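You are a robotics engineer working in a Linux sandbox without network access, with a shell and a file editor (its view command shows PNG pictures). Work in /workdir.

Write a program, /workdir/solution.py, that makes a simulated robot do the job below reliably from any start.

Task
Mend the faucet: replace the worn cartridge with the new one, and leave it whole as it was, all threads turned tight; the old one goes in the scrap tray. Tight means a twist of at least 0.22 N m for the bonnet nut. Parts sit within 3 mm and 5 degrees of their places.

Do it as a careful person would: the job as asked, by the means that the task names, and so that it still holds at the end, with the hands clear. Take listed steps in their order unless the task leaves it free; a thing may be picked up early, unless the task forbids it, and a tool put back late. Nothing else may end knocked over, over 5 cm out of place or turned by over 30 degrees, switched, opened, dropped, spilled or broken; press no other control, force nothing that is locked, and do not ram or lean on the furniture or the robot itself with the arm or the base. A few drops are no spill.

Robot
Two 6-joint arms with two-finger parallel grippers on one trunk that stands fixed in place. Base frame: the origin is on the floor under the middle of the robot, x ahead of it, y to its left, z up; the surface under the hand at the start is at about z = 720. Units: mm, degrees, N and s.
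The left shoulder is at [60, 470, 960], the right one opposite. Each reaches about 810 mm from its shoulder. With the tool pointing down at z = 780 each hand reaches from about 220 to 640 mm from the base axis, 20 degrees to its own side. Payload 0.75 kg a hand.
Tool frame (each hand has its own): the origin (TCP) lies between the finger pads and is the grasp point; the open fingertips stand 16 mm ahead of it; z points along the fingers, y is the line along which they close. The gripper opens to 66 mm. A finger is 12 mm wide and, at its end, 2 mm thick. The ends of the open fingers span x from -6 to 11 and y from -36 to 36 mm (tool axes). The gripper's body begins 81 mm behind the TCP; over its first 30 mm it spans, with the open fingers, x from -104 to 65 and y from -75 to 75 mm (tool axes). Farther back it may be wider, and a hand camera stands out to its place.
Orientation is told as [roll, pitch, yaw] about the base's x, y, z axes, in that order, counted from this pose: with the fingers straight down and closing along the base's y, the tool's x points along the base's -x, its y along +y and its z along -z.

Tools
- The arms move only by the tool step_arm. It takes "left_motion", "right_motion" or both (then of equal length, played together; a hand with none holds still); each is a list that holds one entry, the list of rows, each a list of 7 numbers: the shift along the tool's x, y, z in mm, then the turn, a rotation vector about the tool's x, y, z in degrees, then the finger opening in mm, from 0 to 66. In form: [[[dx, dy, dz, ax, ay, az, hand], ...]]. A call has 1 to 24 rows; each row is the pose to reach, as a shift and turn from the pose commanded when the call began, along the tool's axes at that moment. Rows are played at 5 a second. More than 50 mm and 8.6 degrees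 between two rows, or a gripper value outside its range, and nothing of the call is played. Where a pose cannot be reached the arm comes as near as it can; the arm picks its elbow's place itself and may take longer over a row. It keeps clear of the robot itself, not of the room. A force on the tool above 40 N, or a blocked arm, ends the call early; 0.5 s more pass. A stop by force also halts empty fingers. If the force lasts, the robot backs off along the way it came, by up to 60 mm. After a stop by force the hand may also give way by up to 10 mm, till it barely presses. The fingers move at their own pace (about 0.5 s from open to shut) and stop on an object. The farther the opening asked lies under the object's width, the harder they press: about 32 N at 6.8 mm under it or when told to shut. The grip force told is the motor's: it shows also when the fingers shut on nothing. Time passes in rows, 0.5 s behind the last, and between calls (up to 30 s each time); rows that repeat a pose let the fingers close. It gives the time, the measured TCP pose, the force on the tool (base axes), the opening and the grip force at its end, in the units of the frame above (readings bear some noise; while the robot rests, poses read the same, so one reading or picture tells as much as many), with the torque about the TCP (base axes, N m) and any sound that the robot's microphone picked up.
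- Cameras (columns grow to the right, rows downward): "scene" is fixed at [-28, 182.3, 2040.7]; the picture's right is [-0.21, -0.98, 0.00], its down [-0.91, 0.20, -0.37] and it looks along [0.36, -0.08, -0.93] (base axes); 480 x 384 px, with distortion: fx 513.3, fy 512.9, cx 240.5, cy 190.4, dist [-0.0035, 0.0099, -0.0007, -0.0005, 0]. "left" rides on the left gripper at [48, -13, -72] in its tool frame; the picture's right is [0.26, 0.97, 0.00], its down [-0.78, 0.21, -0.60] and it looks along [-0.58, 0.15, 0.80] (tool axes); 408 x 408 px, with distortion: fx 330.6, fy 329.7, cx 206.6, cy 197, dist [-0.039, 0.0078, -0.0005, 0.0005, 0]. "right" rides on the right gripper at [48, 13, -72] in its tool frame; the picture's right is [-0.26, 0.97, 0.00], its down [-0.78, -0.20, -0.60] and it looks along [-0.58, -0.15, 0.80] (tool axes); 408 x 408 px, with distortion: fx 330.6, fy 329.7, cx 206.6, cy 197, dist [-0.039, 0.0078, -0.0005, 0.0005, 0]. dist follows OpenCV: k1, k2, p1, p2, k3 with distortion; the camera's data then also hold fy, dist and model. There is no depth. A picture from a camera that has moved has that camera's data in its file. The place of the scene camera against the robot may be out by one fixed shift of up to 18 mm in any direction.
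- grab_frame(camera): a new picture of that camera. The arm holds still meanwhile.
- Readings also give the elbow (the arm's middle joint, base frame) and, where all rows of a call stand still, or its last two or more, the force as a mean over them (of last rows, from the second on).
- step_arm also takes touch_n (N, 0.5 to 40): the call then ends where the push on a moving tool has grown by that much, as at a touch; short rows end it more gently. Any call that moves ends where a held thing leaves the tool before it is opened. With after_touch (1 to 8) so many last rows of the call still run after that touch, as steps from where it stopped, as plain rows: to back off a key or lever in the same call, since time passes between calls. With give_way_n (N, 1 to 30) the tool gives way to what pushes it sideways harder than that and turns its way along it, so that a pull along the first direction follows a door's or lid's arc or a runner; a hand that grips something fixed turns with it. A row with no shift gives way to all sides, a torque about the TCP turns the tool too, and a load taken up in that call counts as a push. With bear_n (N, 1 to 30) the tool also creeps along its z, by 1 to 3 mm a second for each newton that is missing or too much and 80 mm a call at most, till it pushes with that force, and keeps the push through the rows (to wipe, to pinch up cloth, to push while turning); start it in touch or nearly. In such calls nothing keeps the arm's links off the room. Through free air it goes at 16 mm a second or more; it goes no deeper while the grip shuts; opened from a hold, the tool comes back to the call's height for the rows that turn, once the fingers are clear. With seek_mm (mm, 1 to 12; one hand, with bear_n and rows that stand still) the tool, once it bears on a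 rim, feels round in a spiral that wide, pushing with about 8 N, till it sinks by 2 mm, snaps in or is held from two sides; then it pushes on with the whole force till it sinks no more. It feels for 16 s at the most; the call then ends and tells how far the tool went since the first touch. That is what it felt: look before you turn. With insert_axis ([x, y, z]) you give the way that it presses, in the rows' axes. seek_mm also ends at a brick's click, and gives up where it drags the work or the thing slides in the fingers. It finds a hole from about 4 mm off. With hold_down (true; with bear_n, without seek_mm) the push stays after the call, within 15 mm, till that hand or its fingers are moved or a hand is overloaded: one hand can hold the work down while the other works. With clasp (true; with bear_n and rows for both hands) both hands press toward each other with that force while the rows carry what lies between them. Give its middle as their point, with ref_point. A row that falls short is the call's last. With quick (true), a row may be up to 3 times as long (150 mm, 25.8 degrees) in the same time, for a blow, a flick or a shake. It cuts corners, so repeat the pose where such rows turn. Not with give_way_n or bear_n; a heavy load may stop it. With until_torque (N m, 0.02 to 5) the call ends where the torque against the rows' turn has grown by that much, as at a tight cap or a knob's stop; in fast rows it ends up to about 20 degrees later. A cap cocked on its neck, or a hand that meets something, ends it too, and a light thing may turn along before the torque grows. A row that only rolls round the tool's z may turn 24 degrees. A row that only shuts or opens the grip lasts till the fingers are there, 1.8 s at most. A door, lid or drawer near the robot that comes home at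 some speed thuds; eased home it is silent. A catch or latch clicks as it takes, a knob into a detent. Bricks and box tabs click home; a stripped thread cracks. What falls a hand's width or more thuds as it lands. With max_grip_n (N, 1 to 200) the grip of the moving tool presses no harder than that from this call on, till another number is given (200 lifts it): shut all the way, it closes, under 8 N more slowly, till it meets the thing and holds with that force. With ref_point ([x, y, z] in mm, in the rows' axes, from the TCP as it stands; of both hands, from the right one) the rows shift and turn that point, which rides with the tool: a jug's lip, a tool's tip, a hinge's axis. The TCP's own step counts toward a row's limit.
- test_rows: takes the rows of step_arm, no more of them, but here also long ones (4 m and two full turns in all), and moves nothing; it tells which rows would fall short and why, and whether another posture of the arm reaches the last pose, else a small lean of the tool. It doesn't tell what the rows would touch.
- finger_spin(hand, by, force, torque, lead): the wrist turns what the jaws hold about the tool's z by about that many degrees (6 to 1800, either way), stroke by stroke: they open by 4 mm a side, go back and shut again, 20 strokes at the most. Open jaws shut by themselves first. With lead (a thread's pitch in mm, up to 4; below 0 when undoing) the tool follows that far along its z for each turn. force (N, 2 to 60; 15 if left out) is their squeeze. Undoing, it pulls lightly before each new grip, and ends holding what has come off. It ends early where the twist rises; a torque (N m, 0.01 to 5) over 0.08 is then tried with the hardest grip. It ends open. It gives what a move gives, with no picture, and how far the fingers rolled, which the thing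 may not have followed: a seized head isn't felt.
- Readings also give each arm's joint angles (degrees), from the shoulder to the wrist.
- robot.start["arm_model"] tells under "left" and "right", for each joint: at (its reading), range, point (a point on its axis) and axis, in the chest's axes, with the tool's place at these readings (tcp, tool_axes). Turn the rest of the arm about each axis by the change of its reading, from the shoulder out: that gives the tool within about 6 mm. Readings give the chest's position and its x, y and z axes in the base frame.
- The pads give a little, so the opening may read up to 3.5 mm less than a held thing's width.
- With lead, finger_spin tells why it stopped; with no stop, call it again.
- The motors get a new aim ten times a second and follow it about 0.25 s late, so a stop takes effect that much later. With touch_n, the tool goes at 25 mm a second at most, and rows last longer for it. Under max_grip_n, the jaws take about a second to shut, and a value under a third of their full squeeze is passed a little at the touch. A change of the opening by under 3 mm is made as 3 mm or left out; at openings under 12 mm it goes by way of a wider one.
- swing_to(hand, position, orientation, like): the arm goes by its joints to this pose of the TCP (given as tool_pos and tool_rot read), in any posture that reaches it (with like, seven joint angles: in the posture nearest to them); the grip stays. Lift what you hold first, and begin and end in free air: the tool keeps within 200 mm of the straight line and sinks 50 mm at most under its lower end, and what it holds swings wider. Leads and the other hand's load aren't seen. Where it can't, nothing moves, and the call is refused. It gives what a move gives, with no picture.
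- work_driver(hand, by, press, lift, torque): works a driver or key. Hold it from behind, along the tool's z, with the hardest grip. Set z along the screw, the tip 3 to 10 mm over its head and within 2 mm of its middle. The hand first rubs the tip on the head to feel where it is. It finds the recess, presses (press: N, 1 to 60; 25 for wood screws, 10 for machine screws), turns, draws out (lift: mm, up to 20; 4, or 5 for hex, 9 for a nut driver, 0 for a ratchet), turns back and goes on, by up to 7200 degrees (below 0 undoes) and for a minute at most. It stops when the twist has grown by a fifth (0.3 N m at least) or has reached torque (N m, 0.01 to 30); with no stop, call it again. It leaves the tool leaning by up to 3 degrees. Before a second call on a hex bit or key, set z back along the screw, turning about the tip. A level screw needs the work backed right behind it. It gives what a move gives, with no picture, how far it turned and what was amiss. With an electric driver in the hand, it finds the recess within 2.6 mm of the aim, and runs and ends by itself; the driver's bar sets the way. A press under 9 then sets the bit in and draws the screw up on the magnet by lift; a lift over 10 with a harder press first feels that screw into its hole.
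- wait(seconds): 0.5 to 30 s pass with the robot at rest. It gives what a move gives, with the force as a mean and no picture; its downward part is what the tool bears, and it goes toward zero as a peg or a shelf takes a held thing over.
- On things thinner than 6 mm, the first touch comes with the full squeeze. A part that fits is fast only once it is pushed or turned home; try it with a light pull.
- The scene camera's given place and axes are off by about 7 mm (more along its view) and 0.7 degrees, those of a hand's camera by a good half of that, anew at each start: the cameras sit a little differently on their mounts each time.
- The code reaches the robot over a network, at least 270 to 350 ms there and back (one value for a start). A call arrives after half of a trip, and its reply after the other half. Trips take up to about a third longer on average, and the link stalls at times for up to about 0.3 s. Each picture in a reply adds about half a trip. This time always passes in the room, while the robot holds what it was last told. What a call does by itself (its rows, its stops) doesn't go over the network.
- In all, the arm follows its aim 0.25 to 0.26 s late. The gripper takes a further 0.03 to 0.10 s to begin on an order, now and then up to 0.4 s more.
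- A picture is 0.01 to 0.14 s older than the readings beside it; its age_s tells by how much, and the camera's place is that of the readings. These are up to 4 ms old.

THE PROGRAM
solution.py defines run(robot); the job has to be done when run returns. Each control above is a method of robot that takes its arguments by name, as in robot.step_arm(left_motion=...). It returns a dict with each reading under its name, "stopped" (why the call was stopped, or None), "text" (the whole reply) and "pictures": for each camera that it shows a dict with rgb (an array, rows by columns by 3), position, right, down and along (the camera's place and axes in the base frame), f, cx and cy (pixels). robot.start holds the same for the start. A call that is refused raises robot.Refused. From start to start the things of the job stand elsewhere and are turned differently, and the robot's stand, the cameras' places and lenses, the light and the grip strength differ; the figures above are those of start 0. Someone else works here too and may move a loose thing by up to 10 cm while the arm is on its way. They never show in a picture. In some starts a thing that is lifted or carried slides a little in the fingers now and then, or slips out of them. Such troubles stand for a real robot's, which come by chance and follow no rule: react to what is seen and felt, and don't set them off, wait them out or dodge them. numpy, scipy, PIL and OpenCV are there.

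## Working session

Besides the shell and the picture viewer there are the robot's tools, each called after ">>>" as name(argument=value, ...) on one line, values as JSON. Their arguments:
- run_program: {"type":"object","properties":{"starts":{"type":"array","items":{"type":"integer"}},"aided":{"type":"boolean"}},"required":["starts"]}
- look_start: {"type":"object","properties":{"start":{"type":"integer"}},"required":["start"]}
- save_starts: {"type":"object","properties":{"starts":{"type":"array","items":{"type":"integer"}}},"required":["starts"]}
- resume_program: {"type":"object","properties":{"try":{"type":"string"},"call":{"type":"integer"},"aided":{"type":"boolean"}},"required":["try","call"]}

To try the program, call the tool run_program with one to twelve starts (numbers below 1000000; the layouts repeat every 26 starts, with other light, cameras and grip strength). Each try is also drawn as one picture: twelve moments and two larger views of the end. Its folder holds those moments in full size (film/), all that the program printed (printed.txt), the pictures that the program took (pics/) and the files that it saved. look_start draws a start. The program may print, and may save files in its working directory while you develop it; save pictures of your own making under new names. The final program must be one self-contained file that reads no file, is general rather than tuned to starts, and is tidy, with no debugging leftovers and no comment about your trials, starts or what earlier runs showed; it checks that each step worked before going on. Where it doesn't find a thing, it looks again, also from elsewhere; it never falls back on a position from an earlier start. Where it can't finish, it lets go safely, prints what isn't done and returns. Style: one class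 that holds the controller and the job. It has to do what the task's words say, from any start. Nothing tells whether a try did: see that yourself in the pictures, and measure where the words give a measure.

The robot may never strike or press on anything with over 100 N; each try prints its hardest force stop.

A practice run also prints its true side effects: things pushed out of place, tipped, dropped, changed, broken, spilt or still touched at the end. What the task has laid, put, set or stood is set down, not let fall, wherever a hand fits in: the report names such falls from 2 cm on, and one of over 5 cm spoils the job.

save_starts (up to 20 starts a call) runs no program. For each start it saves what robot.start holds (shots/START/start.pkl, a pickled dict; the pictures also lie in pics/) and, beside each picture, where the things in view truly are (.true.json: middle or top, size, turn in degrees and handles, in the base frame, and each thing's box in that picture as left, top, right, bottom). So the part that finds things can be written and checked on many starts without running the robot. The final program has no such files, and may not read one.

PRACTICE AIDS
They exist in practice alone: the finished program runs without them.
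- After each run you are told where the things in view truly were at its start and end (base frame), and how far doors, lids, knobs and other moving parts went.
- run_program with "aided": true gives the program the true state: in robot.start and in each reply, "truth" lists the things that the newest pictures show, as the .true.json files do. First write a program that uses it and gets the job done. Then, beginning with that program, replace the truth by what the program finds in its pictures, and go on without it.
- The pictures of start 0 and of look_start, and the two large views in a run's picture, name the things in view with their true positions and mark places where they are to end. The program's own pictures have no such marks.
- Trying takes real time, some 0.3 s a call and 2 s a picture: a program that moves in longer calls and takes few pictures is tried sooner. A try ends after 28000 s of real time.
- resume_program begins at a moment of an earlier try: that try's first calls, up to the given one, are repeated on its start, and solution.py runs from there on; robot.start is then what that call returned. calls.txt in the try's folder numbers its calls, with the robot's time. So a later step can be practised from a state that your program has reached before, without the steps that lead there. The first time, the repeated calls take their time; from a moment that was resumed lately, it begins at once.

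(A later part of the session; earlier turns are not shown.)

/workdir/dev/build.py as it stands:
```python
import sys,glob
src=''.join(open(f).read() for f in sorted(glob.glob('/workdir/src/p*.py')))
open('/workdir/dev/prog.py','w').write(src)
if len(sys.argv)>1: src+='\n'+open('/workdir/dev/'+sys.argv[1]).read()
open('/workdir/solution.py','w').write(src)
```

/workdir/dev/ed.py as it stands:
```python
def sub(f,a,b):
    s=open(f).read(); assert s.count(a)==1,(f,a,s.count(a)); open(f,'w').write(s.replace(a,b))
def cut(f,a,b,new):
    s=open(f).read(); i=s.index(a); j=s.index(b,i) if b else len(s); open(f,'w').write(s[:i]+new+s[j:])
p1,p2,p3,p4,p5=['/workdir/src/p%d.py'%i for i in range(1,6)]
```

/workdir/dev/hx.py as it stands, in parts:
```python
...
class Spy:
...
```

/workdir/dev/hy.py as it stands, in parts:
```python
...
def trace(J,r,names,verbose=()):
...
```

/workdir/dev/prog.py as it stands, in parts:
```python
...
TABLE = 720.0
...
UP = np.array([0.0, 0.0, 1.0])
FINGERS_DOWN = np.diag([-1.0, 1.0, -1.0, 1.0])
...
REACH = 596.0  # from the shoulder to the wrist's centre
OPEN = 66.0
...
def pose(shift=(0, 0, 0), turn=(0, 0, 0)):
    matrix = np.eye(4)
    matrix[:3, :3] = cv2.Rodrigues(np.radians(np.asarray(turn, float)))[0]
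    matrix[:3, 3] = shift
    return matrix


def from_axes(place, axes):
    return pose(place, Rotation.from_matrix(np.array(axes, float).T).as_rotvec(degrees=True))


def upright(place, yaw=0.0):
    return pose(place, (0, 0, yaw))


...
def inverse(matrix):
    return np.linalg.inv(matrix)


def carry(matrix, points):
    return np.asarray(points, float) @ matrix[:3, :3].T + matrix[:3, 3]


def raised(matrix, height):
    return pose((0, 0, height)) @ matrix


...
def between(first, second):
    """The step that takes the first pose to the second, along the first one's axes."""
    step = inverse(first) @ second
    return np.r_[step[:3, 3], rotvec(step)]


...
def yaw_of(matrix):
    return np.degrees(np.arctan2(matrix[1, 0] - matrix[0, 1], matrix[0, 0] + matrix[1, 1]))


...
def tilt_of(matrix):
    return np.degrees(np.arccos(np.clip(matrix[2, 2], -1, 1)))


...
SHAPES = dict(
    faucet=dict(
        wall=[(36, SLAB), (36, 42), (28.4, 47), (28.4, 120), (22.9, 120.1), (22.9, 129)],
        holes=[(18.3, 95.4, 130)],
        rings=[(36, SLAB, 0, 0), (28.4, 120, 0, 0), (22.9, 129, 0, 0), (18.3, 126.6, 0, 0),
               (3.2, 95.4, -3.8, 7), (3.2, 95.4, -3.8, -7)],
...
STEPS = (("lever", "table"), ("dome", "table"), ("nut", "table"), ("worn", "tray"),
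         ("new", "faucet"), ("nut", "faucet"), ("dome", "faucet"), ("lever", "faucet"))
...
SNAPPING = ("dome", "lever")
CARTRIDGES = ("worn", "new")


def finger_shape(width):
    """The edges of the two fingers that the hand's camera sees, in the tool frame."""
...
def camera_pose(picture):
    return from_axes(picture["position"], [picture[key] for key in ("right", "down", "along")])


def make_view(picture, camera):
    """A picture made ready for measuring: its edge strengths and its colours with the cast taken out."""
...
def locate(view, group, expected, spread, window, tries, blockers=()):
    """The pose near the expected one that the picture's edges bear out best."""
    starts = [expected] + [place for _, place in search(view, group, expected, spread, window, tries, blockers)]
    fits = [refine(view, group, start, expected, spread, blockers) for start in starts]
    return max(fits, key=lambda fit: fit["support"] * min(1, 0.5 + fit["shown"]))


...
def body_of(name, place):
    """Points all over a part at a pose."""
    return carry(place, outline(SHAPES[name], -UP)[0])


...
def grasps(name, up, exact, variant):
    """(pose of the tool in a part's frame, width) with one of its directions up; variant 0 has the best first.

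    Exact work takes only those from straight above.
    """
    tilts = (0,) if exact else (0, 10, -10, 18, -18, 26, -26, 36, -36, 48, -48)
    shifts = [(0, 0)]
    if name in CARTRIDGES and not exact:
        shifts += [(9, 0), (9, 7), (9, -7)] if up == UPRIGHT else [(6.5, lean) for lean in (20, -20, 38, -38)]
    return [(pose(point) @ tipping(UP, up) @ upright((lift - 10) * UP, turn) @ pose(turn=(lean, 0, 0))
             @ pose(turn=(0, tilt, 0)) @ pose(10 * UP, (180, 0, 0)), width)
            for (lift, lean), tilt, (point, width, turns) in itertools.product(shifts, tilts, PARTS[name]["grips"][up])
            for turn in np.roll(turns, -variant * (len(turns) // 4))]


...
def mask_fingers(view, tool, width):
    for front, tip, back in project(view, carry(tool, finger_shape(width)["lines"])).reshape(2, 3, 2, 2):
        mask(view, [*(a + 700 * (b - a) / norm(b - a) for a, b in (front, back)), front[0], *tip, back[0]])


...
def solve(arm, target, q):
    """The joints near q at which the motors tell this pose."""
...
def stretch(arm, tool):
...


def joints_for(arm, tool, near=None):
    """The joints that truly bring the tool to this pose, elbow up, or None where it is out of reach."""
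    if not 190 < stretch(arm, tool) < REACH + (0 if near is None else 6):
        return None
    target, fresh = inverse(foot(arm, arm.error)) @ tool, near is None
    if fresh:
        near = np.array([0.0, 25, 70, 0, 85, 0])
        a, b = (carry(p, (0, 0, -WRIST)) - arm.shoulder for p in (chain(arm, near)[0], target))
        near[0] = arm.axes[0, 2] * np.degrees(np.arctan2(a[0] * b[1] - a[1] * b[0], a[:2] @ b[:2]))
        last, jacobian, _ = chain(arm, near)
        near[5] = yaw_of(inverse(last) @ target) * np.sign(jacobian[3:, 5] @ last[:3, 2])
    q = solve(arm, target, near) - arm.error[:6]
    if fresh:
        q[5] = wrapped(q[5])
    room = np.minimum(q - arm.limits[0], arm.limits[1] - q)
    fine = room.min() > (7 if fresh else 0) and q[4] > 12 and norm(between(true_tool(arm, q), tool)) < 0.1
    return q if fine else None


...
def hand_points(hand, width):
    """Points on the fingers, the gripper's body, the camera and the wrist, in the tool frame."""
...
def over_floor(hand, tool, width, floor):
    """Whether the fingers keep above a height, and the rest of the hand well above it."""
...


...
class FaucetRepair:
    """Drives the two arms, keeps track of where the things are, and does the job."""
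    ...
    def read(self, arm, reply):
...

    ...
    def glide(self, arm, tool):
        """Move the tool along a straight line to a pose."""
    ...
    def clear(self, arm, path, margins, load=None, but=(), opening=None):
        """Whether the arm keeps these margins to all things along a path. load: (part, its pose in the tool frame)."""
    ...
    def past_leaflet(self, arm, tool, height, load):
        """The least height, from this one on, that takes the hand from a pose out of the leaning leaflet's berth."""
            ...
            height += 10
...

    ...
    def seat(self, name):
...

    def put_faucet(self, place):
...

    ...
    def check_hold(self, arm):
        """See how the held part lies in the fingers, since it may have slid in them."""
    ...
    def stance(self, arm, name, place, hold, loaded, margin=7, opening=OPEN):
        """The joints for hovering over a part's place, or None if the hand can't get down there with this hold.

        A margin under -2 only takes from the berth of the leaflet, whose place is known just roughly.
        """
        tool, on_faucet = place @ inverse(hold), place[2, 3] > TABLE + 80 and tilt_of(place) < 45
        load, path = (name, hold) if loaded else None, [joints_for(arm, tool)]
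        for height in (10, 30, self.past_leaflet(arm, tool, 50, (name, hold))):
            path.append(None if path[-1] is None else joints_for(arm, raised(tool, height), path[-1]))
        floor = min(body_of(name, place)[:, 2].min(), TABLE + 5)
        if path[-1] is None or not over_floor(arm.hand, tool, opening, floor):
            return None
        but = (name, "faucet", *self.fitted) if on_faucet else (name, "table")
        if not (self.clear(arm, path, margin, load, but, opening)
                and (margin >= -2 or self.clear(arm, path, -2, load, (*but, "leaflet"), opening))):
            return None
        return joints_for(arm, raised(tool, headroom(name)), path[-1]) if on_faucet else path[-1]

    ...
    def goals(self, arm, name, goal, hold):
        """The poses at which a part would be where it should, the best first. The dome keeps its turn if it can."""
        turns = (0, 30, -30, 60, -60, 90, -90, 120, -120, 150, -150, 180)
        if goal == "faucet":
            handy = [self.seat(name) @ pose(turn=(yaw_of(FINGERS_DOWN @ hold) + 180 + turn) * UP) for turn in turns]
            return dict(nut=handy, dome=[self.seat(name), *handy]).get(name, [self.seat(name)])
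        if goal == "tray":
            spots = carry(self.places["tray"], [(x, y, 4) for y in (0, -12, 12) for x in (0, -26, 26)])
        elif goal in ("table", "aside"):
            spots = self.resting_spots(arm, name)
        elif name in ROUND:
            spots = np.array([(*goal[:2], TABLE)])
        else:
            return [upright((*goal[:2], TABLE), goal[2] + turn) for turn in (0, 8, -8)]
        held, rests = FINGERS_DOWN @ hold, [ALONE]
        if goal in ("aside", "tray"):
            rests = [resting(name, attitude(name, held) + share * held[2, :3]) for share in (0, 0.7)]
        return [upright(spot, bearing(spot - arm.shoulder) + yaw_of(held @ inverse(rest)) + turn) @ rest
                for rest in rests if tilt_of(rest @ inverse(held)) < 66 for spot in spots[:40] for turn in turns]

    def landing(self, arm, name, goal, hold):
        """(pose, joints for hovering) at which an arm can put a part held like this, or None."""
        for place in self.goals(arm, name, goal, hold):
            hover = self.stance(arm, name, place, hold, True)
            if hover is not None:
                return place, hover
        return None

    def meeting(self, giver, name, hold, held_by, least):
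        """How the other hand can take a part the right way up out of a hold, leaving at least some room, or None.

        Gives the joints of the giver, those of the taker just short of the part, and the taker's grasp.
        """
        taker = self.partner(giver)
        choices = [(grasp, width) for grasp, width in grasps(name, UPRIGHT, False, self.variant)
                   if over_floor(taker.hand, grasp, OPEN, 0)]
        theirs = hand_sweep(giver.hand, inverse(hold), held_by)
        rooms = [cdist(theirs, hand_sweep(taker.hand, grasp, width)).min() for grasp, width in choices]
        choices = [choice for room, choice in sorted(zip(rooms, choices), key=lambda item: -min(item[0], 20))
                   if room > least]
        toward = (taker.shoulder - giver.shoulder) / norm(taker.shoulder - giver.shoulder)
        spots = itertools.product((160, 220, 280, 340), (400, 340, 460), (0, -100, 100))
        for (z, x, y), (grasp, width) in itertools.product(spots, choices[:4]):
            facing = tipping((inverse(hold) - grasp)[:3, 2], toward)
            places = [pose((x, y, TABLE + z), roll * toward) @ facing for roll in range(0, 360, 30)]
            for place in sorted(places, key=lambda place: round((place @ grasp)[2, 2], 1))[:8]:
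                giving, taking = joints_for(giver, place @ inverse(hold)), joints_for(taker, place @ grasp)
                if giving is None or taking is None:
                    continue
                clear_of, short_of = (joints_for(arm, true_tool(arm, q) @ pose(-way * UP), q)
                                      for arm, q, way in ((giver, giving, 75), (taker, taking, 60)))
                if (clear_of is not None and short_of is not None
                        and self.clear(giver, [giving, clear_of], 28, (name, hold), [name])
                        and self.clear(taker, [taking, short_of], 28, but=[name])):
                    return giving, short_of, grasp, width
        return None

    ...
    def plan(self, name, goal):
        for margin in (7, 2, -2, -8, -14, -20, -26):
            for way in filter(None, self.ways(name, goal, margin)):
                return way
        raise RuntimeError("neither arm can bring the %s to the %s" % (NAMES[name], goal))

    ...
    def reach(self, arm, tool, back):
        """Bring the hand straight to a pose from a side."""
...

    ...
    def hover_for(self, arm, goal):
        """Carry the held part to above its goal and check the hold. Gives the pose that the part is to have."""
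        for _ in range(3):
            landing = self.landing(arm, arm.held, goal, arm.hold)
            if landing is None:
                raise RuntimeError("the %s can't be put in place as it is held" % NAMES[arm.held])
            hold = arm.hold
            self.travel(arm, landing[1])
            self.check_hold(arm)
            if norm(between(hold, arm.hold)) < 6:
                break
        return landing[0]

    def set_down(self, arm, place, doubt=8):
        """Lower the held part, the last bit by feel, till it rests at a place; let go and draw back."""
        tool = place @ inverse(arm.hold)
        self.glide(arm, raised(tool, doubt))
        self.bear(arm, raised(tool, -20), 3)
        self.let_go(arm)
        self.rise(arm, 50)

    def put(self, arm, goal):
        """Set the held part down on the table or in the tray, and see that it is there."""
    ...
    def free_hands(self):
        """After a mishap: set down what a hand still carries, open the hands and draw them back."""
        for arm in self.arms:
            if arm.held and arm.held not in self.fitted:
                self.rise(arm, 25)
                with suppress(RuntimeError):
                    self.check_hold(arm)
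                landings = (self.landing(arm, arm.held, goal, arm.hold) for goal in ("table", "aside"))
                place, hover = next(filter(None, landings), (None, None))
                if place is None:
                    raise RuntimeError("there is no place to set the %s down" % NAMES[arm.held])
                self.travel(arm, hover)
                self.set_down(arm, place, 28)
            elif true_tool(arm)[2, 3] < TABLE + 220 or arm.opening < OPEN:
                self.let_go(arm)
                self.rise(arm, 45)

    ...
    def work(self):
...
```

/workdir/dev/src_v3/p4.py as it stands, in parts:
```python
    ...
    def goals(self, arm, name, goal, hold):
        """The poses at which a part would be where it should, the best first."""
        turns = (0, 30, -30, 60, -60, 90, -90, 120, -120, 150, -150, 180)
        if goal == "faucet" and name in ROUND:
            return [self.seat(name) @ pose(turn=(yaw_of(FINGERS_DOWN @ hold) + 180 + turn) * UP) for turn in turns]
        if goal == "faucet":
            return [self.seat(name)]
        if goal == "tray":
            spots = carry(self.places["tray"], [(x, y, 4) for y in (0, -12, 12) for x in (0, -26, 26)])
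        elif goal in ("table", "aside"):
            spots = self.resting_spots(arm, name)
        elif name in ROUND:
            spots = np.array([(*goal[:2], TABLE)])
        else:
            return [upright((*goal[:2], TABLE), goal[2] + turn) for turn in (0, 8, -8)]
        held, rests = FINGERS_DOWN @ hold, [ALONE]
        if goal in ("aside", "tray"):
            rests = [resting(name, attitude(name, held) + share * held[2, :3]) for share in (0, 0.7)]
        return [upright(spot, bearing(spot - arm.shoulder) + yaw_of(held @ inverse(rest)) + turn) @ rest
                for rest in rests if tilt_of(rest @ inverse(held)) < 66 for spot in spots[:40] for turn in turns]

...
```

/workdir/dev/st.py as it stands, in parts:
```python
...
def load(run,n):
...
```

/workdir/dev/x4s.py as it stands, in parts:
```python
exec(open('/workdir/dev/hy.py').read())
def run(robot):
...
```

View /workdir/dev/s.png

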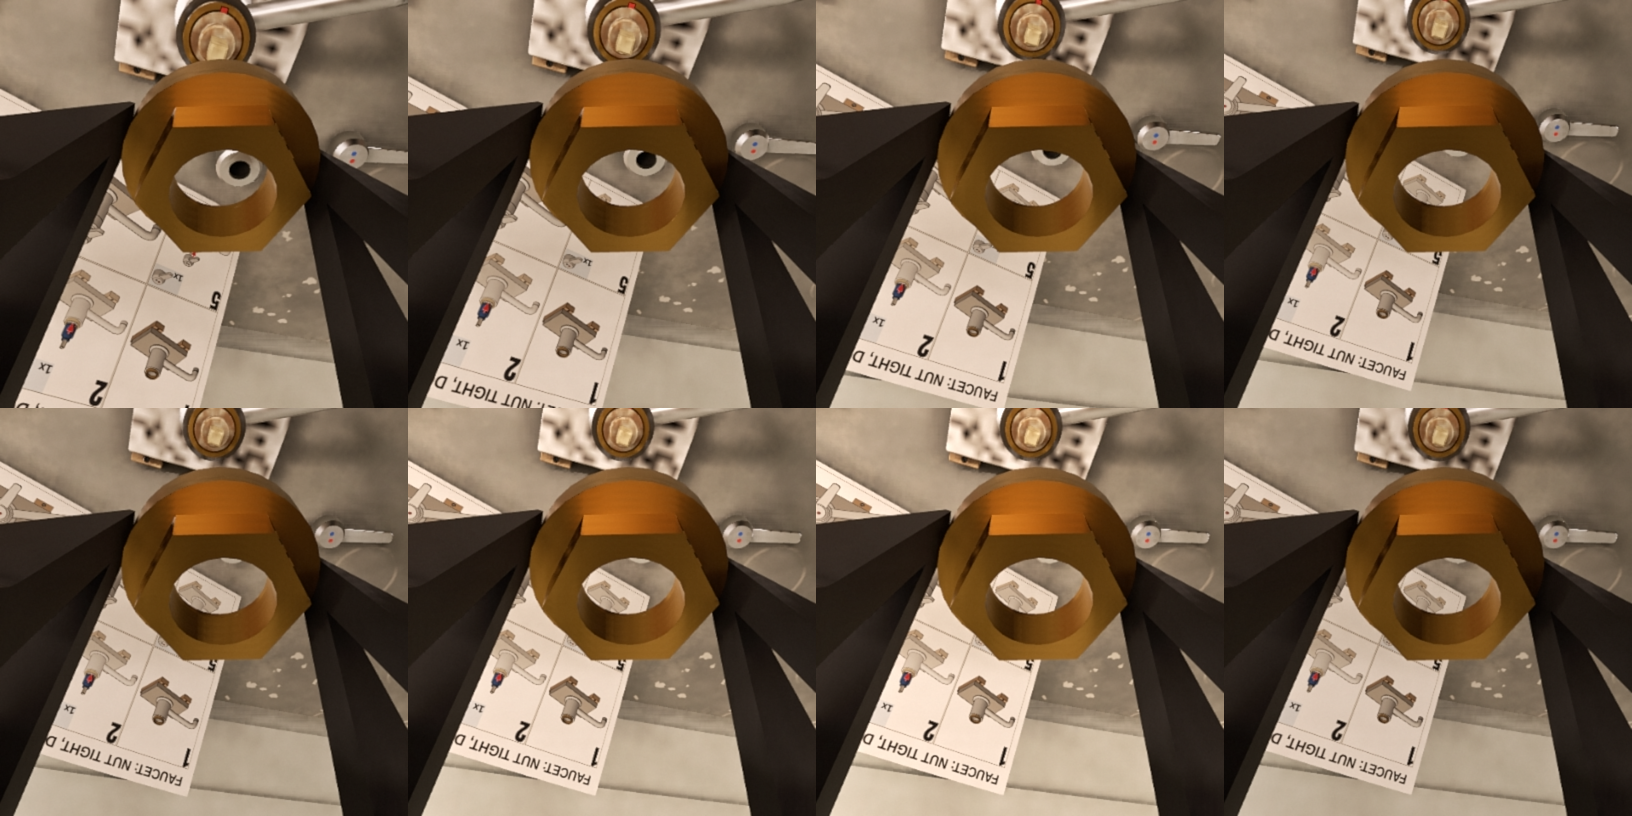

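```bash
cd /workdir/dev; python build.py; cat > f1.py <<'E'
from prog import *
import json,sys
from PIL import Image
np.set_printoptions(precision=2,suppress=True)
def pic(run,name):
    p=json.load(open('/workdir/runs/%s/pics/%s.json'%(run,name))); p['rgb']=np.array(Image.open('/workdir/runs/%s/pics/%s.png'%(run,name)))[...,:3]; return p
if __name__=='__main__':
  for n in ('162','165','172','196'):
    p=pic('047_start70',n+'_left'); cam=camera_pose(p); v=make_view(p,cam)
    mount=from_axes((48,-13,-72),[(0.26,0.97,0),(-0.78,0.21,-0.60),(-0.58,0.15,0.80)])
    tool=cam@inverse(mount)
    f=locate(v,[(finger_shape(50.3),np.eye(4))],tool,np.array([4,4,5,.6,.6,.6]),28,40); tool=f['pose']
    mask_fingers(v,tool,50.3)
    hold=FINGERS_DOWN@pose((0,0,-19))
    g=locate(v,[(SHAPES['nut'],hold)],tool,np.array([3,2,5,3,5,20]),20,200)
    print(n,f['support'],g['support'],between(FINGERS_DOWN,inverse(tool)@g['pose']@hold))
E
python f1.py; grep -h "check_hold l" ../runs/04[018]*/trace.txt | grep "w 50\|w 49" | awk '{print $10}' | sort -n | tr '\n' ' '
```

```text
162 0.8452487216228076 0.7998423747213004 [  0.4   -0.08 -16.    -0.42  -0.29 -14.17]
165 0.8260590476903507 0.8486872697699567 [  0.43  -0.07 -16.08  -0.44  -0.38 -14.11]
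172 0.8456973236621715 0.8193585571308302 [  0.39  -0.07 -15.99  -0.45  -0.34 -14.13]
196 0.8461292851018181 0.8616001764565975 [  0.41  -0.06 -16.02  -0.46  -0.4  -14.09]
-74.50 -0.23 -0.23 -0.14 -0.14 -0.13 -0.13 -0.12 -0.12 -0.10 -0.09 -0.08 -0.08 -0.07 -0.07 -0.06 -0.06 -0.05 -0.04 -0.04 -0.04 -0.03 -0.03 -0.03 -0.03 -0.02 -0.02 0.00 0.01 0.01 0.02 0.02 0.03 0.04 0.04 0.06 0.18 0.19 0.26 
```

```bash
cd /workdir; sed -n 28,52p runs/047_start65/calls.txt | tr '\n' ';'; echo; ls runs/047_start65/pics | grep png | head -24 | tr '\n' ' '; echo;  sed -n 28,52p runs/047_start73/calls.txt | tr '\n' ';'; echo; ls runs/047_start73/pics | grep png | head -24 | tr '\n' ' '; echo; sed -n 1,12p runs/048_start65/trace.txt | cut -c1-150; grep -v "bear\|nip_up" runs/048_start73/trace.txt | sed -n '/state 3[0-9][0-9] (.nut/,$p' | cut -c1-190
```

```text
28 80.5 s step_arm;29 83.8 s step_arm;30 87.0 s step_arm;31 87.3 s grab_frame;32 89.9 s step_arm;33 92.0 s step_arm;34 93.9 s step_arm;35 95.2 s step_arm;36 96.4 s step_arm;37 97.7 s step_arm;38 98.9 s step_arm;39 100.2 s step_arm;40 101.4 s step_arm;41 102.7 s step_arm;42 103.7 s swing_to;43 105.6 s step_arm;44 105.9 s grab_frame;45 109.4 s step_arm;46 111.0 s step_arm;47 112.1 s swing_to;48 114.5 s step_arm;49 117.7 s step_arm;50 121.0 s step_arm;51 121.4 s grab_frame;52 126.0 s step_arm;
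000_left.png 000_right.png 000_scene.png 008_scene.png 010_left.png 013_left.png 017_left.png 021_left.png 023_left.png 029_right.png 032_right.png 036_right.png 044_left.png 060_left.png 069_scene.png 071_left.png 074_left.png 077_left.png 080_left.png 085_left.png 091_left.png 094_left.png 100_left.png 104_left.png 
28 82.3 s step_arm;29 86.0 s step_arm;30 90.9 s step_arm;31 91.3 s grab_frame;32 93.9 s step_arm;33 96.2 s step_arm;34 97.6 s step_arm;35 98.9 s step_arm;36 100.1 s step_arm;37 101.4 s step_arm;38 102.6 s step_arm;39 103.9 s step_arm;40 105.1 s step_arm;41 106.2 s swing_to;42 108.1 s step_arm;43 108.4 s grab_frame;44 111.5 s step_arm;45 113.2 s step_arm;46 114.3 s swing_to;47 116.8 s step_arm;48 120.9 s step_arm;49 121.2 s grab_frame;50 126.2 s step_arm;51 126.5 s grab_frame;52 137.7 s step_arm;
000_left.png 000_right.png 000_scene.png 006_scene.png 008_left.png 012_left.png 016_left.png 020_left.png 022_left.png 028_right.png 031_right.png 035_right.png 038_right.png 044_left.png 059_left.png 067_scene.png 069_left.png 072_left.png 079_left.png 082_left.png 084_left.png 089_left.png 092_left.png 095_left.png 
=== state 26 ('lever', 'table')
  26-26 t70 plan  ('lever', 'table') left tool [ 403.52  191.22  894.00] tilt 0 -> table
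  31-31 t86 gauge  lever 0.3 | est-true [ 0.99  0.61  0.00] yaw -135/-135 tilt 0/0
  34-35 t94 grip l w 43.0 hold [   0.01   -0.00  -22.29    0.44    0.34 -179.84]
   >> 37 step_arm None ['heard: pop']
  35-43 t104 draw l 20 True
  44-45 t106 check_hold l w 43.0 hold [   0.02    0.01  -22.66    0.69    0.35 -178.82] | est-true [ 1.16  0.62 -0.45] yaw -134/-135 tilt 1/1
  48-49 t116 check_hold l w 43.0 hold [   0.55   -0.12  -23.09    4.58   -0.10 -178.89] | est-true [ 0.36  1.39 -0.21] yaw -118/-118 tilt 3/2
  50-57 t128 bear l most 3 left 19.5 off [-0.24  0.07 19.59 -0.15  0.00 -0.17]
  59-60 t132 sight l lever True | est-true [ 0.71  0.52  0.45] yaw -118/-119 tilt 0/0
=== state 60 ('dome', 'table')
  60-60 t132 plan  ('dome', 'table') left tool [ 403.59  191.23  865.00] tilt 0 -> table
=== state 310 ('nut', 'faucet')
 310-310 t634 plan  ('nut', 'faucet') left tool [ 342.19  321.58  741.42] tilt 0 -> faucet
JUMP nut 154 [345.0, 323.0, 731.0] -> [395.0, 265.0, 731.0] tilt 0
 312-313 t642 sight l nut True | est-true [-2.13 -1.09  0.20] yaw -37/-37 tilt 0/0
 313-313 t642 plan  ('nut', 'faucet') left tool [ 389.97  262.83  740.51] tilt 18 -> [342.78  -2.81   0.00]
 317-318 t658 sight l nut True | est-true [-3.43 -1.52  0.51] yaw -37/-37 tilt 0/0
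 320-321 t665 grip l w 49.5 hold [  3.86   0.00 -19.90 -19.27 -10.49 120.82]
 322-323 t667 check_hold l w 49.5 hold [  3.53   0.02 -19.98 -19.54 -10.85 121.21] | est-true [-4.40 -1.48  0.31] yaw -37/-37 tilt 1/0
   >> 324 step_arm stopped in row 5 (left hand): the held thing left the tool; the commanded pose is now the measured one ['stopped in row 5 (left hand): the held thing left the tool; the co
Mishap: the bonnet nut has slipped out of the fingers
 324-327 t675 free_hands  
 330-334 t698 identify  nut at [ 406.00  252.00  720.00] score 0.65 | est-true [-3.15 -1.58 -0.05] yaw -31/0 tilt 179/180
 334-335 t698 sight l dome True | est-true [-2.80 -0.86  0.31] yaw 136/136 tilt 0/0
 327-335 t698 seek  nut True ['new']
=== state 335 ('nut', 'faucet')
 335-335 t698 plan  ('nut', 'faucet') left tool [ 383.23  252.82  744.00] tilt 10 -> hand
 338-339 t718 sight l nut True | est-true [-3.69 -1.89  0.53] yaw 0/0 tilt 180/180
 342-343 t726 grip l w 49.8 hold [  -0.68   -0.00   -3.57 -161.85   67.69  -14.38]
 344-345 t728 check_hold l w 49.8 hold [  -0.97   -0.12   -3.44 -161.89   67.76  -14.22] | est-true [-3.73 -1.21 -0.02] yaw 4/0 tilt 180/180
 352-353 t753 check_hold l w 49.8 hold [  -0.94   -0.09   -3.61 -161.53   67.98  -14.34] | est-true [-3.99 -0.25 -1.25] yaw -152/-100 tilt 89/89
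 360-361 t773 grip r w 49.5 hold [ -0.05   0.00 -21.70  -0.75  -0.28 173.95]
 345-363 t778 hand_over l 
 369-370 t801 check_hold r w 49.5 hold [  1.54  -0.15 -21.88  -0.67   0.13 174.23] | est-true [-0.80 -2.48 -0.93] yaw -155/144 tilt 0/0
 381-382 t818 sight r nut True | est-true [-0.21 -2.55 -0.96] yaw -155/144 tilt 0/0
=== state 382 ('nut', 'faucet')
 382-382 t818 plan  ('nut', 'faucet') right tool [ 470.79 -226.55  739.84] tilt 0 -> [342.78  -2.81   0.00]
 383-384 t822 sight r nut True | est-true [-0.24 -2.41 -0.65] yaw -155/144 tilt 0/0
 387-388 t830 grip r w 50.1 hold [   0.51    0.00  -21.57    0.31    0.02 -155.74]
 389-390 t833 check_hold r w 50.1 hold [   0.32    0.08  -21.35   -0.17    0.12 -155.83] | est-true [-0.70 -2.62 -1.39] yaw -156/144 tilt 1/1
   >> 392 step_arm stopped in row 12 (right hand): the held thing left the tool; the commanded pose is now the measured one ['heard: thud', 'stopped in row 12 (right hand): the held thing le
Mishap: the bonnet nut has slipped out of the fingers
=== state 392 ('end',)
```

```bash
cd /workdir/dev; cat st.py; ls ../runs/048_start73/ | tr '\n' ' '; cat > f2.py <<'E'
from st import *
J=load('048_start73',310)
J.fitted=['new','nut','dome']; J.put_faucet(J.places['faucet'])
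print({k:(v[:3,3],round(yaw_of(v))) for k,v in J.places.items()})
P=upright((694,126,739),-25)@pose((-30.5,0,-19)); J.places['lever']=P; print(P[:3,3])
for arm in J.arms:
  for tilt in (26,36,48,56,64,72):
    for turn in range(0,360,20):
      for sg in (1,-1):
        grasp=pose((0,0,21))@upright(-10*UP,turn)@pose(turn=(0,sg*tilt,0))@pose(10*UP,(180,0,0))
        tool=P@grasp; q=joints_for(arm,tool)
        if q is None: continue
        fl=over_floor(arm.hand,tool,OPEN,720)
        ms={}
        for nm in ('faucet','dome','new','leaflet','tray'):
            others=[k for k in J.places if k!=nm]
            ms[nm]=next((m for m in range(12,-60,-3) if J.clear(arm,[q],m,None,others,OPEN)),-60)
        print(arm.hand,sg*tilt,turn,fl,round(stretch(arm,tool)),ms)
E
python f2.py
```

```text
from ds import *
def load(run,n):
    J=FaucetRepair.__new__(FaucetRepair); J.__dict__.update(pickle.load(open('/workdir/runs/%s/state%d.pkl'%(run,n),'rb'))); J.variant=0; return J
calls.txt film film.png log.pkl pics printed.txt solution.py state152.pkl state190.pkl state225.pkl state260.pkl state27.pkl state310.pkl state335.pkl state382.pkl state392.pkl state63.pkl state92.pkl trace.txt views.pkl {'table': (array([   0.00,    0.00,  720.00]), 0), 'trunk': (array([ 0.00,  0.00,  0.00]), 0), 'faucet': (array([ 516.77,  148.35,  720.00]), -180), 'worn': (array([467.08, -46.92, 723.05]), 136), 'nut': (array([ 516.77,  148.35,  841.00]), -180), 'dome': (array([ 516.77,  148.35,  840.00]), -180), 'lever': (array([ 541.55,  423.05,  720.39]), 174), 'leaflet': (array([ 753.06,   53.18,  720.00]), -2), 'wall': (array([ 517.51,  150.64,  720.00]), -176), 'tray': (array([490.00, -32.00, 720.00]), 6), 'new': (array([ 516.77,  148.35,  814.50]), -180)}
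[ 666.36  138.89  720.00]
```

```bash
cd /workdir/dev; cat > f2.py <<'E'
from st import *
J=load('048_start73',310)
J.fitted=['new','nut','dome']; J.put_faucet(J.places['faucet'])
P=upright((694,126,739),-25)@pose((-30.5,0,-19)); J.places['lever']=P; print(P[:3,3])
arm=J.arms[0]; print(arm.shoulder,arm.limits,arm.error)
for tilt in (26,36,48,56,-26,-36,-48,-56):
    for turn in (0,):
        grasp=pose((0,0,21))@upright(-10*UP,turn)@pose(turn=(0,tilt,0))@pose(10*UP,(180,0,0))
        tool=P@grasp; q=solve(arm,tool,np.array([-30.0, 60, 20, 0, 45, 0 if tilt>0 else 170]))
        print(tilt,tool[:3,2],round(stretch(arm,tool)),q,joints_for(arm,tool))
E
python f2.py; head -20 ds.py
```

```text
[ 666.36  138.89  720.00]
[  60.00  469.80  959.90] [[-175.00 -104.00    2.00 -175.00 -105.00 -175.00]
 [ 175.00   70.00  178.00  175.00  126.00  175.00]] [ 0.00  0.17 -0.38  0.42  1.24 -3.02  0.00 -0.00 -0.86  0.00  0.05 -0.00  0.17  1.02 -0.07 -0.04  0.29 -0.06]
26 [-0.40  0.19 -0.90] 784 [ 25.51  74.15  22.32 -10.25 110.18 162.53] None
36 [-0.53  0.25 -0.81] 816 [ 24.98  74.38  23.29 -15.01 116.14 156.42] None
48 [-0.67  0.31 -0.67] 851 [ 24.60  74.77  24.97 -21.00 121.37 149.69] None
56 [-0.75  0.35 -0.56] 872 [ 24.48  75.04  26.38 -25.04 123.98 145.55] None
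-26 [ 0.40 -0.19 -0.90] 600 [ 29.17  74.99  26.66  -2.31  52.38 185.11] None
-36 [ 0.53 -0.25 -0.81] 571 [ 29.40  65.35  50.37  -5.45  28.42 188.30] None
-48 [ 0.67 -0.31 -0.67] 542 [ 29.67  62.02  64.07 149.59  -6.89  33.31] None
-56 [ 0.75 -0.35 -0.56] 529 [ 29.83  62.13  69.48  27.99  -8.56 154.93] None
import sys; sys.path[:0]=['/workdir/dev']
from prog import *; import pickle,glob,time
from vz import sheet,loadpics
np.set_printoptions(precision=2,suppress=True,linewidth=220,floatmode='fixed',sign=' ')
def data(s):
    run=glob.glob(f'/workdir/runs/0{18 if s<4 else 19 if s<15 else 20}_start{s}')[0]
    st,views,truth,arms,places=pickle.load(open(run+'/log.pkl','rb'))
    c=[c for c in loadpics(run,'scene') if not c['name'].startswith('000')][0]
    t=truth['lever']; yaw=t['yaw']-90; F=np.array(t['centre'][:2])-30.5*np.array([np.cos(np.radians(yaw)),np.sin(np.radians(yaw))])
    return SimpleNamespace(st=st,views=views,truth=truth,arms=arms,places=places,scene=c,faucet=upright((*F,720),yaw))
def overlay(im,view,group,place,col=(0,255,0),s=1):
    p,_=seen_edges(view,group,place,()); 
    for u in project(view,carry(place,p)): cv2.circle(im,tuple(np.int32(((u+.5)*s-.5)*16)),8,col,-1,cv2.LINE_AA,4)
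def views(run):
    V=pickle.load(open(run+'/views.pkl','rb')); P=[c for c in loadpics(run) if not c['name'].endswith('scene')]
    for v in V:
        c=min(P,key=lambda c:norm(np.array(c['position'])-v['pic']['position'])+abs(c.get('age_s',0)-v['pic'].get('age_s',0))); v['rgb']=c['rgb']; v['run']=run.split('/')[-1]
    return V
def remake(v):
    w=make_view(dict(v['pic'],rgb=v['rgb']),v['camera']); mask_fingers(w,v['tool'],v['width']); return w
```

```bash
cd /workdir/dev; cat > /tmp/e.py <<'E'
from ed import *
sub(p2,'''def joints_for(arm, tool, near=None):
    """The joints that truly bring the tool to this pose, elbow up, or None where it is out of reach."""
''','''def joints_for(arm, tool, near=None, spare=7):
    """The joints that truly bring the tool to this pose, elbow up, or None where it is out of reach.

    Unless they go on from joints near by, they keep some degrees to spare at the ends of their range.
    """
''')
sub(p2,'''    fine = room.min() > (7 if fresh else 0) and q[4] > 12''','''    fine = room.min() > (spare if fresh else 0) and q[4] > 12''')
sub(p1,'''(0, 10, -10, 18, -18, 26, -26, 36, -36, 48, -48)''','''(0, 10, -10, 18, -18, 26, -26, 34, -34, 40, -40, 48, -48)''')
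cut(p4,'''        A margin under -2 only takes from the berth''','''        but = (name, "faucet", *self.fitted) if on_faucet''','''        A smaller margin also spares less of the arm's reach, and lets the fingertips land before a part that they
        hold deep. Under -2 it only takes from the berth of the leaflet, whose place is known just roughly.
        """
        tool, on_faucet = place @ inverse(hold), place[2, 3] > TABLE + 80 and tilt_of(place) < 45
        load, floor = (name, hold) if loaded else None, min(body_of(name, place)[:, 2].min(), TABLE + 5)
        if loaded and not on_faucet and stretch(arm, tool) > REACH - margin:
            return None
        path = [joints_for(arm, tool, spare=np.interp(margin, (-8, 2), (2, 7)))]
        for height in (10, 30, self.past_leaflet(arm, tool, 50, (name, hold))):
            path.append(None if path[-1] is None else joints_for(arm, raised(tool, height), path[-1]))
        if path[-1] is None or not over_floor(arm.hand, tool, opening, floor - loaded * (7 - margin)):
            return None
''')
sub(p4,'''        """The poses at which a part would be where it should, the best first. The dome keeps its turn if it can."""''',
'''        """The poses at which a part would be where it should, the best first."""''')
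sub(p4,'''        if goal == "faucet":
            handy = [self.seat(name) @ pose(turn=(yaw_of(FINGERS_DOWN @ hold) + 180 + turn) * UP) for turn in turns]
            return dict(nut=handy, dome=[self.seat(name), *handy]).get(name, [self.seat(name)])
''','''        if goal == "faucet" and name == "nut":
            return [self.seat(name) @ pose(turn=(yaw_of(FINGERS_DOWN @ hold) + 180 + turn) * UP) for turn in turns]
        if goal == "faucet":
            return [self.seat(name)]
''')
cut(p4,'''    def landing(self''','''    def meeting(''','''    def landing(self, arm, name, goal, hold, margins=(7,)):
        """(pose, joints for hovering) at which an arm can put a part held like this, or None."""
        for margin, place in itertools.product(margins, self.goals(arm, name, goal, hold)):
            hover = self.stance(arm, name, place, hold, True, margin)
            if hover is not None:
                return place, hover
        return None

''')
sub(p4,'''        for margin in (7, 2, -2, -8, -14, -20, -26):
''','''        for margin in MARGINS:
''')
sub(p1,'''CARTRIDGES = ("worn", "new")
''','''CARTRIDGES = ("worn", "new")
MARGINS = (7, 2, -2, -8, -14, -20, -26)  # the room that a hand keeps to things, tried in this order
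''')
sub(p5,'''self.landing(arm, arm.held, goal, arm.hold)
''','''self.landing(arm, arm.held, goal, arm.hold, MARGINS[:3])
''')
sub(p5,'''(self.landing(arm, arm.held, goal, arm.hold) for goal''','''(self.landing(arm, arm.held, goal, arm.hold, MARGINS[:5]) for goal''')
sub(p5,'''        self.glide(arm, raised(tool, doubt))
''','''        fingertips = carry(tool, hand_points(arm.hand, arm.width))[:, 2].min()
        self.glide(arm, raised(tool, doubt + max(0, TABLE - fingertips)))
''')
E
PYTHONPATH=.:$PYTHONPATH python /tmp/e.py; python build.py; awk 'length>120{print FILENAME":"FNR":"length}' ../src/p*.py;  cat > f2.py <<'E'
from st import *
J=load('048_start73',310)
J.fitted=['new','nut','dome']; J.put_faucet(J.places['faucet'])
P=upright((694,126,739),-25)@pose((-30.5,0,-19)); J.places['lever']=P; print(P[:3,3])
for arm in J.arms:
  for tilt in (26,30,34,37,40,44,48):
    for turn in range(0,360,10):
      for sg in (1,-1):
        grasp=pose((0,0,21))@upright(-10*UP,turn)@pose(turn=(0,sg*tilt,0))@pose(10*UP,(180,0,0))
        tool=P@grasp; q=joints_for(arm,tool,spare=1)
        if q is None: continue
        fl=over_floor(arm.hand,tool,OPEN,720)
        ms={}
        for nm in ('faucet','dome','new','leaflet'):
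            others=[k for k in J.places if k!=nm]
            ms[nm]=next((m for m in range(12,-60,-3) if J.clear(arm,[q],m,None,others,OPEN)),-60)
        print(arm.hand,sg*tilt,turn,fl,round(stretch(arm,tool)),np.int32(q),ms)
t0=time.time()
try: w=J.plan('lever','faucet'); print(w.tool,w.goal)
except RuntimeError as e: print(e)
print(time.time()-t0)
E
python f2.py
```

```text
[ 666.36  138.89  720.00]
left -34 0 True 576 [  29   66   47   -4   31 -169] {'faucet': -27, 'dome': 3, 'new': -9, 'leaflet': 12}
left -34 10 True 580 [  31   67   45  -16   34 -150] {'faucet': -18, 'dome': 0, 'new': 3, 'leaflet': 12}
left 34 160 True 582 [ 25  67  44  17  36 -28] {'faucet': -6, 'dome': 12, 'new': 9, 'leaflet': 12}
left 34 170 True 577 [27 66 47  7 31 -9] {'faucet': -21, 'dome': 3, 'new': 9, 'leaflet': 12}
left 34 180 True 576 [29 66 47 -4 31 10] {'faucet': -12, 'dome': 3, 'new': -9, 'leaflet': 12}
left 34 190 True 580 [ 31  67  45 -16  34  29] {'faucet': -12, 'dome': 0, 'new': 3, 'leaflet': 12}
left -34 340 True 582 [  25   67   44   17   35  151] {'faucet': -12, 'dome': 12, 'new': 9, 'leaflet': 12}
left -34 350 True 577 [  27   66   47    7   31  169] {'faucet': -24, 'dome': 3, 'new': 9, 'leaflet': 12}
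left -37 0 True 568 [  29   64   52   -6   25 -168] {'faucet': -18, 'dome': 0, 'new': -9, 'leaflet': 12}
left -37 10 True 572 [  31   65   50  -20   28 -146] {'faucet': -18, 'dome': 0, 'new': 0, 'leaflet': 12}
left -37 20 True 580 [  33   68   44  -28   35 -130] {'faucet': -18, 'dome': -3, 'new': -9, 'leaflet': 12}
left 37 160 True 574 [ 25  66  48  22  30 -32] {'faucet': -6, 'dome': 12, 'new': 12, 'leaflet': 12}
left 37 170 True 569 [ 27  64  51   9  25 -12] {'faucet': -24, 'dome': 6, 'new': 9, 'leaflet': 12}
left 37 180 True 568 [29 64 52 -6 25 11] {'faucet': -15, 'dome': 0, 'new': -9, 'leaflet': 12}
left 37 190 True 572 [ 31  65  50 -20  29  33] {'faucet': -9, 'dome': 0, 'new': 0, 'leaflet': 12}
left 37 200 True 580 [ 33  68  44 -28  36  49] {'faucet': -9, 'dome': -3, 'new': -9, 'leaflet': 12}
left -37 340 True 574 [  25   66   48   22   30  147] {'faucet': -9, 'dome': 12, 'new': 9, 'leaflet': 12}
left -37 350 True 569 [  27   64   51    9   25  167] {'faucet': -27, 'dome': 6, 'new': 9, 'leaflet': 12}
left -40 0 True 560 [  29   63   56   -8   19 -165] {'faucet': -18, 'dome': -3, 'new': -3, 'leaflet': 12}
left -40 10 True 565 [  31   64   54  -26   23 -140] {'faucet': -12, 'dome': 3, 'new': 3, 'leaflet': 12}
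left -40 20 True 574 [  34   66   49  -35   31 -123] {'faucet': -12, 'dome': 0, 'new': -12, 'leaflet': 12}
left 40 150 True 577 [ 22  67  47  35  34 -53] {'faucet': -3, 'dome': 12, 'new': 12, 'leaflet': 12}
left 40 160 True 567 [ 24  64  53  28  25 -39] {'faucet': -6, 'dome': 12, 'new': 9, 'leaflet': 12}
left 40 170 True 561 [ 27  63  55  13  20 -16] {'faucet': -24, 'dome': 0, 'new': 9, 'leaflet': 12}
left 40 180 True 560 [29 63 56 -8 19 14] {'faucet': -18, 'dome': -3, 'new': -3, 'leaflet': 12}
left 40 190 True 565 [ 31  64  54 -26  24  39] {'faucet': -9, 'dome': 3, 'new': 3, 'leaflet': 12}
left 40 200 True 574 [ 34  66  49 -35  31  56] {'faucet': -6, 'dome': 0, 'new': -12, 'leaflet': 12}
left -40 330 True 577 [  22   67   47   35   34  126] {'faucet': -12, 'dome': 12, 'new': 12, 'leaflet': 12}
left -40 340 True 567 [  24   64   53   28   25  140] {'faucet': -12, 'dome': 12, 'new': 9, 'leaflet': 12}
left -40 350 True 561 [  27   63   55   13   20  163] {'faucet': -24, 'dome': 0, 'new': 9, 'leaflet': 12}
left -44 0 False 551 [  29   62   60  -14   12 -160] {'faucet': -15, 'dome': 6, 'new': 0, 'leaflet': 12}
left -44 10 False 555 [  32   63   58  -38   18 -128] {'faucet': -12, 'dome': 0, 'new': 6, 'leaflet': 12}
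left -44 20 False 565 [  34   65   53  -46   27 -112] {'faucet': -12, 'dome': 0, 'new': -9, 'leaflet': 12}
left 44 150 False 569 [ 22  66  51  45  30 -63] {'faucet': -9, 'dome': 12, 'new': 12, 'leaflet': 12}
left 44 160 False 558 [ 24  63  57  40  20 -51] {'faucet': -12, 'dome': 12, 'new': 12, 'leaflet': 12}
left 44 170 False 551 [ 26  62  60  22  13 -24] {'faucet': -18, 'dome': -3, 'new': 9, 'leaflet': 12}
left 44 180 False 551 [ 29  62  60 -14  12  19] {'faucet': -15, 'dome': 6, 'new': 0, 'leaflet': 12}
left 44 190 False 555 [ 32  63  58 -38  18  51] {'faucet': -12, 'dome': 0, 'new': 6, 'leaflet': 12}
left 44 200 False 565 [ 34  65  53 -45  27  67] {'faucet': -12, 'dome': 0, 'new': -9, 'leaflet': 12}
left -44 330 False 569 [  22   66   51   45   30  116] {'faucet': -9, 'dome': 12, 'new': 12, 'leaflet': 12}
left -44 340 False 558 [  24   63   57   40   20  128] {'faucet': -12, 'dome': 12, 'new': 12, 'leaflet': 12}
left -44 350 False 551 [  26   62   60   22   13  155] {'faucet': -21, 'dome': -3, 'new': 9, 'leaflet': 12}
left -48 10 False 547 [  32   62   62  -57   14 -108] {'faucet': -12, 'dome': 0, 'new': 6, 'leaflet': 12}
left -48 20 False 558 [ 35  65  57 -59  24 -99] {'faucet': -24, 'dome': 0, 'new': -12, 'leaflet': 12}
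left -48 30 False 574 [ 37  68  48 -56  35 -95] {'faucet': -12, 'dome': -3, 'new': 6, 'leaflet': 12}
left 48 150 False 562 [ 21  65  55  57  27 -75] {'faucet': -12, 'dome': 12, 'new': 12, 'leaflet': 12}
left 48 160 False 550 [ 23  63  61  57  16 -68] {'faucet': -12, 'dome': 12, 'new': 9, 'leaflet': 12}
left 48 190 False 547 [ 32  62  62 -57  14  70] {'faucet': -12, 'dome': 0, 'new': 6, 'leaflet': 12}
left 48 200 False 558 [ 35  65  57 -59  24  80] {'faucet': -24, 'dome': 0, 'new': -12, 'leaflet': 12}
left 48 210 False 574 [ 37  68  48 -56  36  83] {'faucet': -12, 'dome': -3, 'new': 6, 'leaflet': 12}
left -48 330 False 562 [  21   65   55   57   27  104] {'faucet': -12, 'dome': 12, 'new': 12, 'leaflet': 12}
left -48 340 False 550 [  23   63   61   58   16  111] {'faucet': -12, 'dome': 12, 'new': 9, 'leaflet': 12}
[[ -0.49   0.77   0.41 662.23]
 [  0.59   0.64  -0.49 143.81]
 [ -0.64   0.00  -0.77 738.66]
 [  0.00   0.00   0.00   1.00]] (np.float64(342.7756724025551), np.float64(-2.812125966508006), 270)
6.212950229644775
```

```bash
cd /workdir/dev; ls ../runs/047_start73/pics | grep scene.png | tr '\n' ' '; echo; awk '$2>1080 && $2<1300' ../runs/047_start73/calls.txt | tr '\n' ';'; cat hx.py | head -50; ls ../runs/047_start70/pics | head -3; awk '$2>270 && $2<310' ../runs/047_start70/calls.txt | tr '\n' ';'
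```

```text
000_scene.png 006_scene.png 067_scene.png 532_scene.png 630_scene.png 636_scene.png 780_scene.png 793_scene.png 866_scene.png 877_scene.png 920_scene.png 926_scene.png 
408 1084.4 s step_arm;409 1089.2 s step_arm;410 1090.3 s step_arm;411 1091.4 s step_arm;412 1092.5 s step_arm;413 1093.5 s step_arm;414 1094.6 s step_arm;415 1095.8 s step_arm;416 1096.9 s step_arm;417 1098.0 s step_arm;418 1099.0 s step_arm;419 1100.1 s step_arm;420 1101.2 s step_arm;421 1102.3 s step_arm;422 1103.4 s step_arm;423 1104.4 s step_arm;424 1105.5 s step_arm;425 1107.0 s step_arm;426 1108.0 s swing_to;427 1110.5 s step_arm;428 1110.8 s grab_frame;429 1114.7 s step_arm;430 1118.2 s step_arm;431 1120.0 s step_arm;432 1120.4 s grab_frame;433 1123.0 s step_arm;434 1125.2 s step_arm;435 1126.7 s step_arm;436 1129.0 s step_arm;437 1129.3 s grab_frame;438 1132.4 s step_arm;439 1136.1 s step_arm;440 1137.9 s step_arm;441 1138.3 s grab_frame;442 1141.2 s step_arm;443 1142.9 s step_arm;444 1144.8 s step_arm;445 1146.4 s step_arm;446 1147.7 s step_arm;447 1149.0 s step_arm;448 1150.3 s step_arm;449 1151.5 s step_arm;450 1152.8 s step_arm;451 1153.9 s swing_to;452 1155.3 s step_arm;453 1156.6 s step_arm;454 1157.9 s step_arm;455 1159.1 s step_arm;456 1160.4 s step_arm;457 1161.7 s step_arm;458 1162.9 s step_arm;459 1164.0 s swing_to;460 1165.5 s step_arm;461 1168.0 s step_arm;462 1168.3 s grab_frame;463 1170.5 s step_arm;464 1172.0 s step_arm;465 1174.1 s step_arm;466 1175.3 s step_arm;467 1176.6 s step_arm;468 1177.8 s step_arm;469 1179.1 s step_arm;470 1180.4 s step_arm;471 1181.7 s step_arm;472 1183.0 s step_arm;473 1184.1 s swing_to;474 1186.4 s step_arm;475 1187.8 s step_arm;476 1188.2 s grab_frame;477 1194.6 s step_arm;478 1197.0 s step_arm;479 1202.2 s step_arm;480 1202.5 s grab_frame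;481 1206.6 s step_arm;482 1210.1 s step_arm;483 1210.4 s grab_frame;484 1219.3 s step_arm;485 1222.6 s step_arm;486 1223.0 s grab_frame;487 1236.5 s step_arm;488 1238.2 s step_arm;489 1243.9 s step_arm;490 1245.9 s step_arm;491 1247.8 s step_arm;492 1248.1 s grab_frame;493 1255.9 s step_arm;494 1261.6 s step_arm;495 1262.7 s step_arm;496 1268.4 s step_arm;497 1269.5 s step_arm;498 1275.2 s step_arm;499 1275.5 s grab_frame;500 1285.9 s step_arm;501 1286.4 s grab_frame;502 1294.2 s step_arm;503 1297.8 s step_arm;import pickle,time,sys
np.set_printoptions(precision=2,suppress=True,linewidth=220,floatmode='fixed',sign=' ')
class Spy:
    def __init__(s,robot,n=0): s.arms=[]; s.r=robot; s.n=n; s.log=[]; s.start=robot.start; s.Refused=robot.Refused; s.last=robot.start; s.t=0; s.truth={}; s.when={}; s.take(robot.start)
    def take(s,o):
        s.t=o.get('t',s.t)
        for t in o.get('truth',[]):
            if 'centre' in t: k=t['name'].split()[{'n':0,'w':0}.get(t['name'][0],-1)]
            else: continue
            u=s.truth.get(k)
            if u and not any(a.held==k for a in getattr(s,'arms',[])) and (norm(np.array(u['centre'])-t['centre'])>12 or abs(u['tilt']-t['tilt'])>20): print('JUMP',k,s.when[k],u['centre'],'->',t['centre'],'tilt',t['tilt'])
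            s.truth[k]=t; s.when[k]=s.n
    def __getattr__(s,k):
        def f(**kw):
            o=getattr(s.r,k)(**kw); s.n+=1; s.last=o; s.take(o)
            s.log.append((s.n,k,kw,{a:b for a,b in o.items() if a!='pictures'}))
            l=[l for l in o['text'].split('\n') if not l.startswith(('left_','right_','chest','t:','Picture','picture')) and 'joints allow' not in l and 'stops so far' not in l and l.strip()]
            if k!='grab_frame' and (l or o['stopped']): print('   >>',s.n,k,o['stopped'],l)
            return o
        return f
000_left.json
000_left.png
000_right.json
119 271.1 s step_arm;120 272.7 s step_arm;121 274.3 s step_arm;122 276.3 s step_arm;123 277.5 s step_arm;124 278.8 s step_arm;125 280.0 s step_arm;126 281.2 s step_arm;127 282.5 s step_arm;128 283.7 s step_arm;129 284.8 s swing_to;130 287.2 s step_arm;131 287.5 s grab_frame;132 292.4 s step_arm;133 292.7 s grab_frame;134 302.2 s step_arm;135 302.5 s grab_frame;
```

```bash
cd /workdir/dev; cat > x10.py <<'E'
exec(open('/workdir/dev/hy.py').read())
def run(robot):
    global STEPS
    r=Spy(robot); J=FaucetRepair.__new__(FaucetRepair); late=robot.start['t']>1000
    J.__dict__.update(pickle.load(open('/workdir/runs/048_start%s.pkl'%('73/state310' if late else '70/state93'),'rb'))); J.robot=r; r.arms=J.arms
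    o=r.wait(seconds=0.5)
    for a in J.arms: J.read(a,o); a.anchored=False
    trace(J,r,'grip check_hold sight gauge plan free_hands identify seek hand_over'.split())
    J.survey=lambda: True
    if late:
        J.fitted=['new','nut','dome']; J.put_faucet(J.places['faucet']); J.places.pop('lever'); J.lost={'lever':np.array([520,150,900.])}; STEPS=STEPS[-1:]
    else:
        J.places['lever']=upright((305,351,739),153)@pose((-30.5,0,-19)); J.places['dome']=upright((458,286,720),123); J.fitted=['worn']
        a=J.main; a.opening=0; a.held='nut'; a.gripped=a.width; a.hold=FINGERS_DOWN@pose((0,0,-19),(0,0,180))
        J.check_hold(a); J.put(a,'table'); STEPS=()
    J.work()
E
python build.py x10.py
```

```text
(no output)
```

>>> resume_program(try="047_start70", call=131, aided=true)

```text
start 70: the program ran to its end; ended at 331 s after 22 calls; force stops 0; side effects: none; picture: runs/049_start70/film.png
truly, at the start (base frame, mm): new cartridge middle [417.0, -48.0, 758.0], turned -73.0 degrees; trim dome middle [403.0, 120.0, 856.0], turned -45.0 degrees; faucet lever middle [381.0, 98.0, 892.0], turned -45.0 degrees; scrap tray top [601.0, -92.0, 724.0], turned -45.0 degrees
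truly, at the end (base frame, mm): new cartridge middle [417.0, -48.0, 758.0], turned -73.0 degrees; bonnet nut middle [403.0, 368.0, 731.0], turned -60.0 degrees; trim dome middle [456.0, 279.0, 736.0], turned -147.0 degrees; faucet lever middle [303.0, 346.0, 739.0], turned -117.0 degrees; worn cartridge middle [402.0, 119.0, 853.0], turned -45.0 degrees; scrap tray top [601.0, -92.0, 724.0], turned -45.0 degrees
   1-2 t289 check_hold l w 50.4 hold [  0.43   0.01 -15.95  -0.57   0.40 179.45] | est-true [ 5.33  6.83 -0.54] yaw -134/-29 tilt 0/1
   6-7 t305 check_hold l w 50.4 hold [  0.41  -0.07 -15.92  -0.59   0.92 178.36] | est-true [ 0.23  7.38 -0.25] yaw 103/-151 tilt 0/1
  17-18 t320 sight l nut True | est-true [ 1.16  6.49  0.40] yaw 91/-150 tilt 0/0
  18-20 t325 free_hands  
The faucet is mended, and the worn cartridge is in the scrap tray.
```

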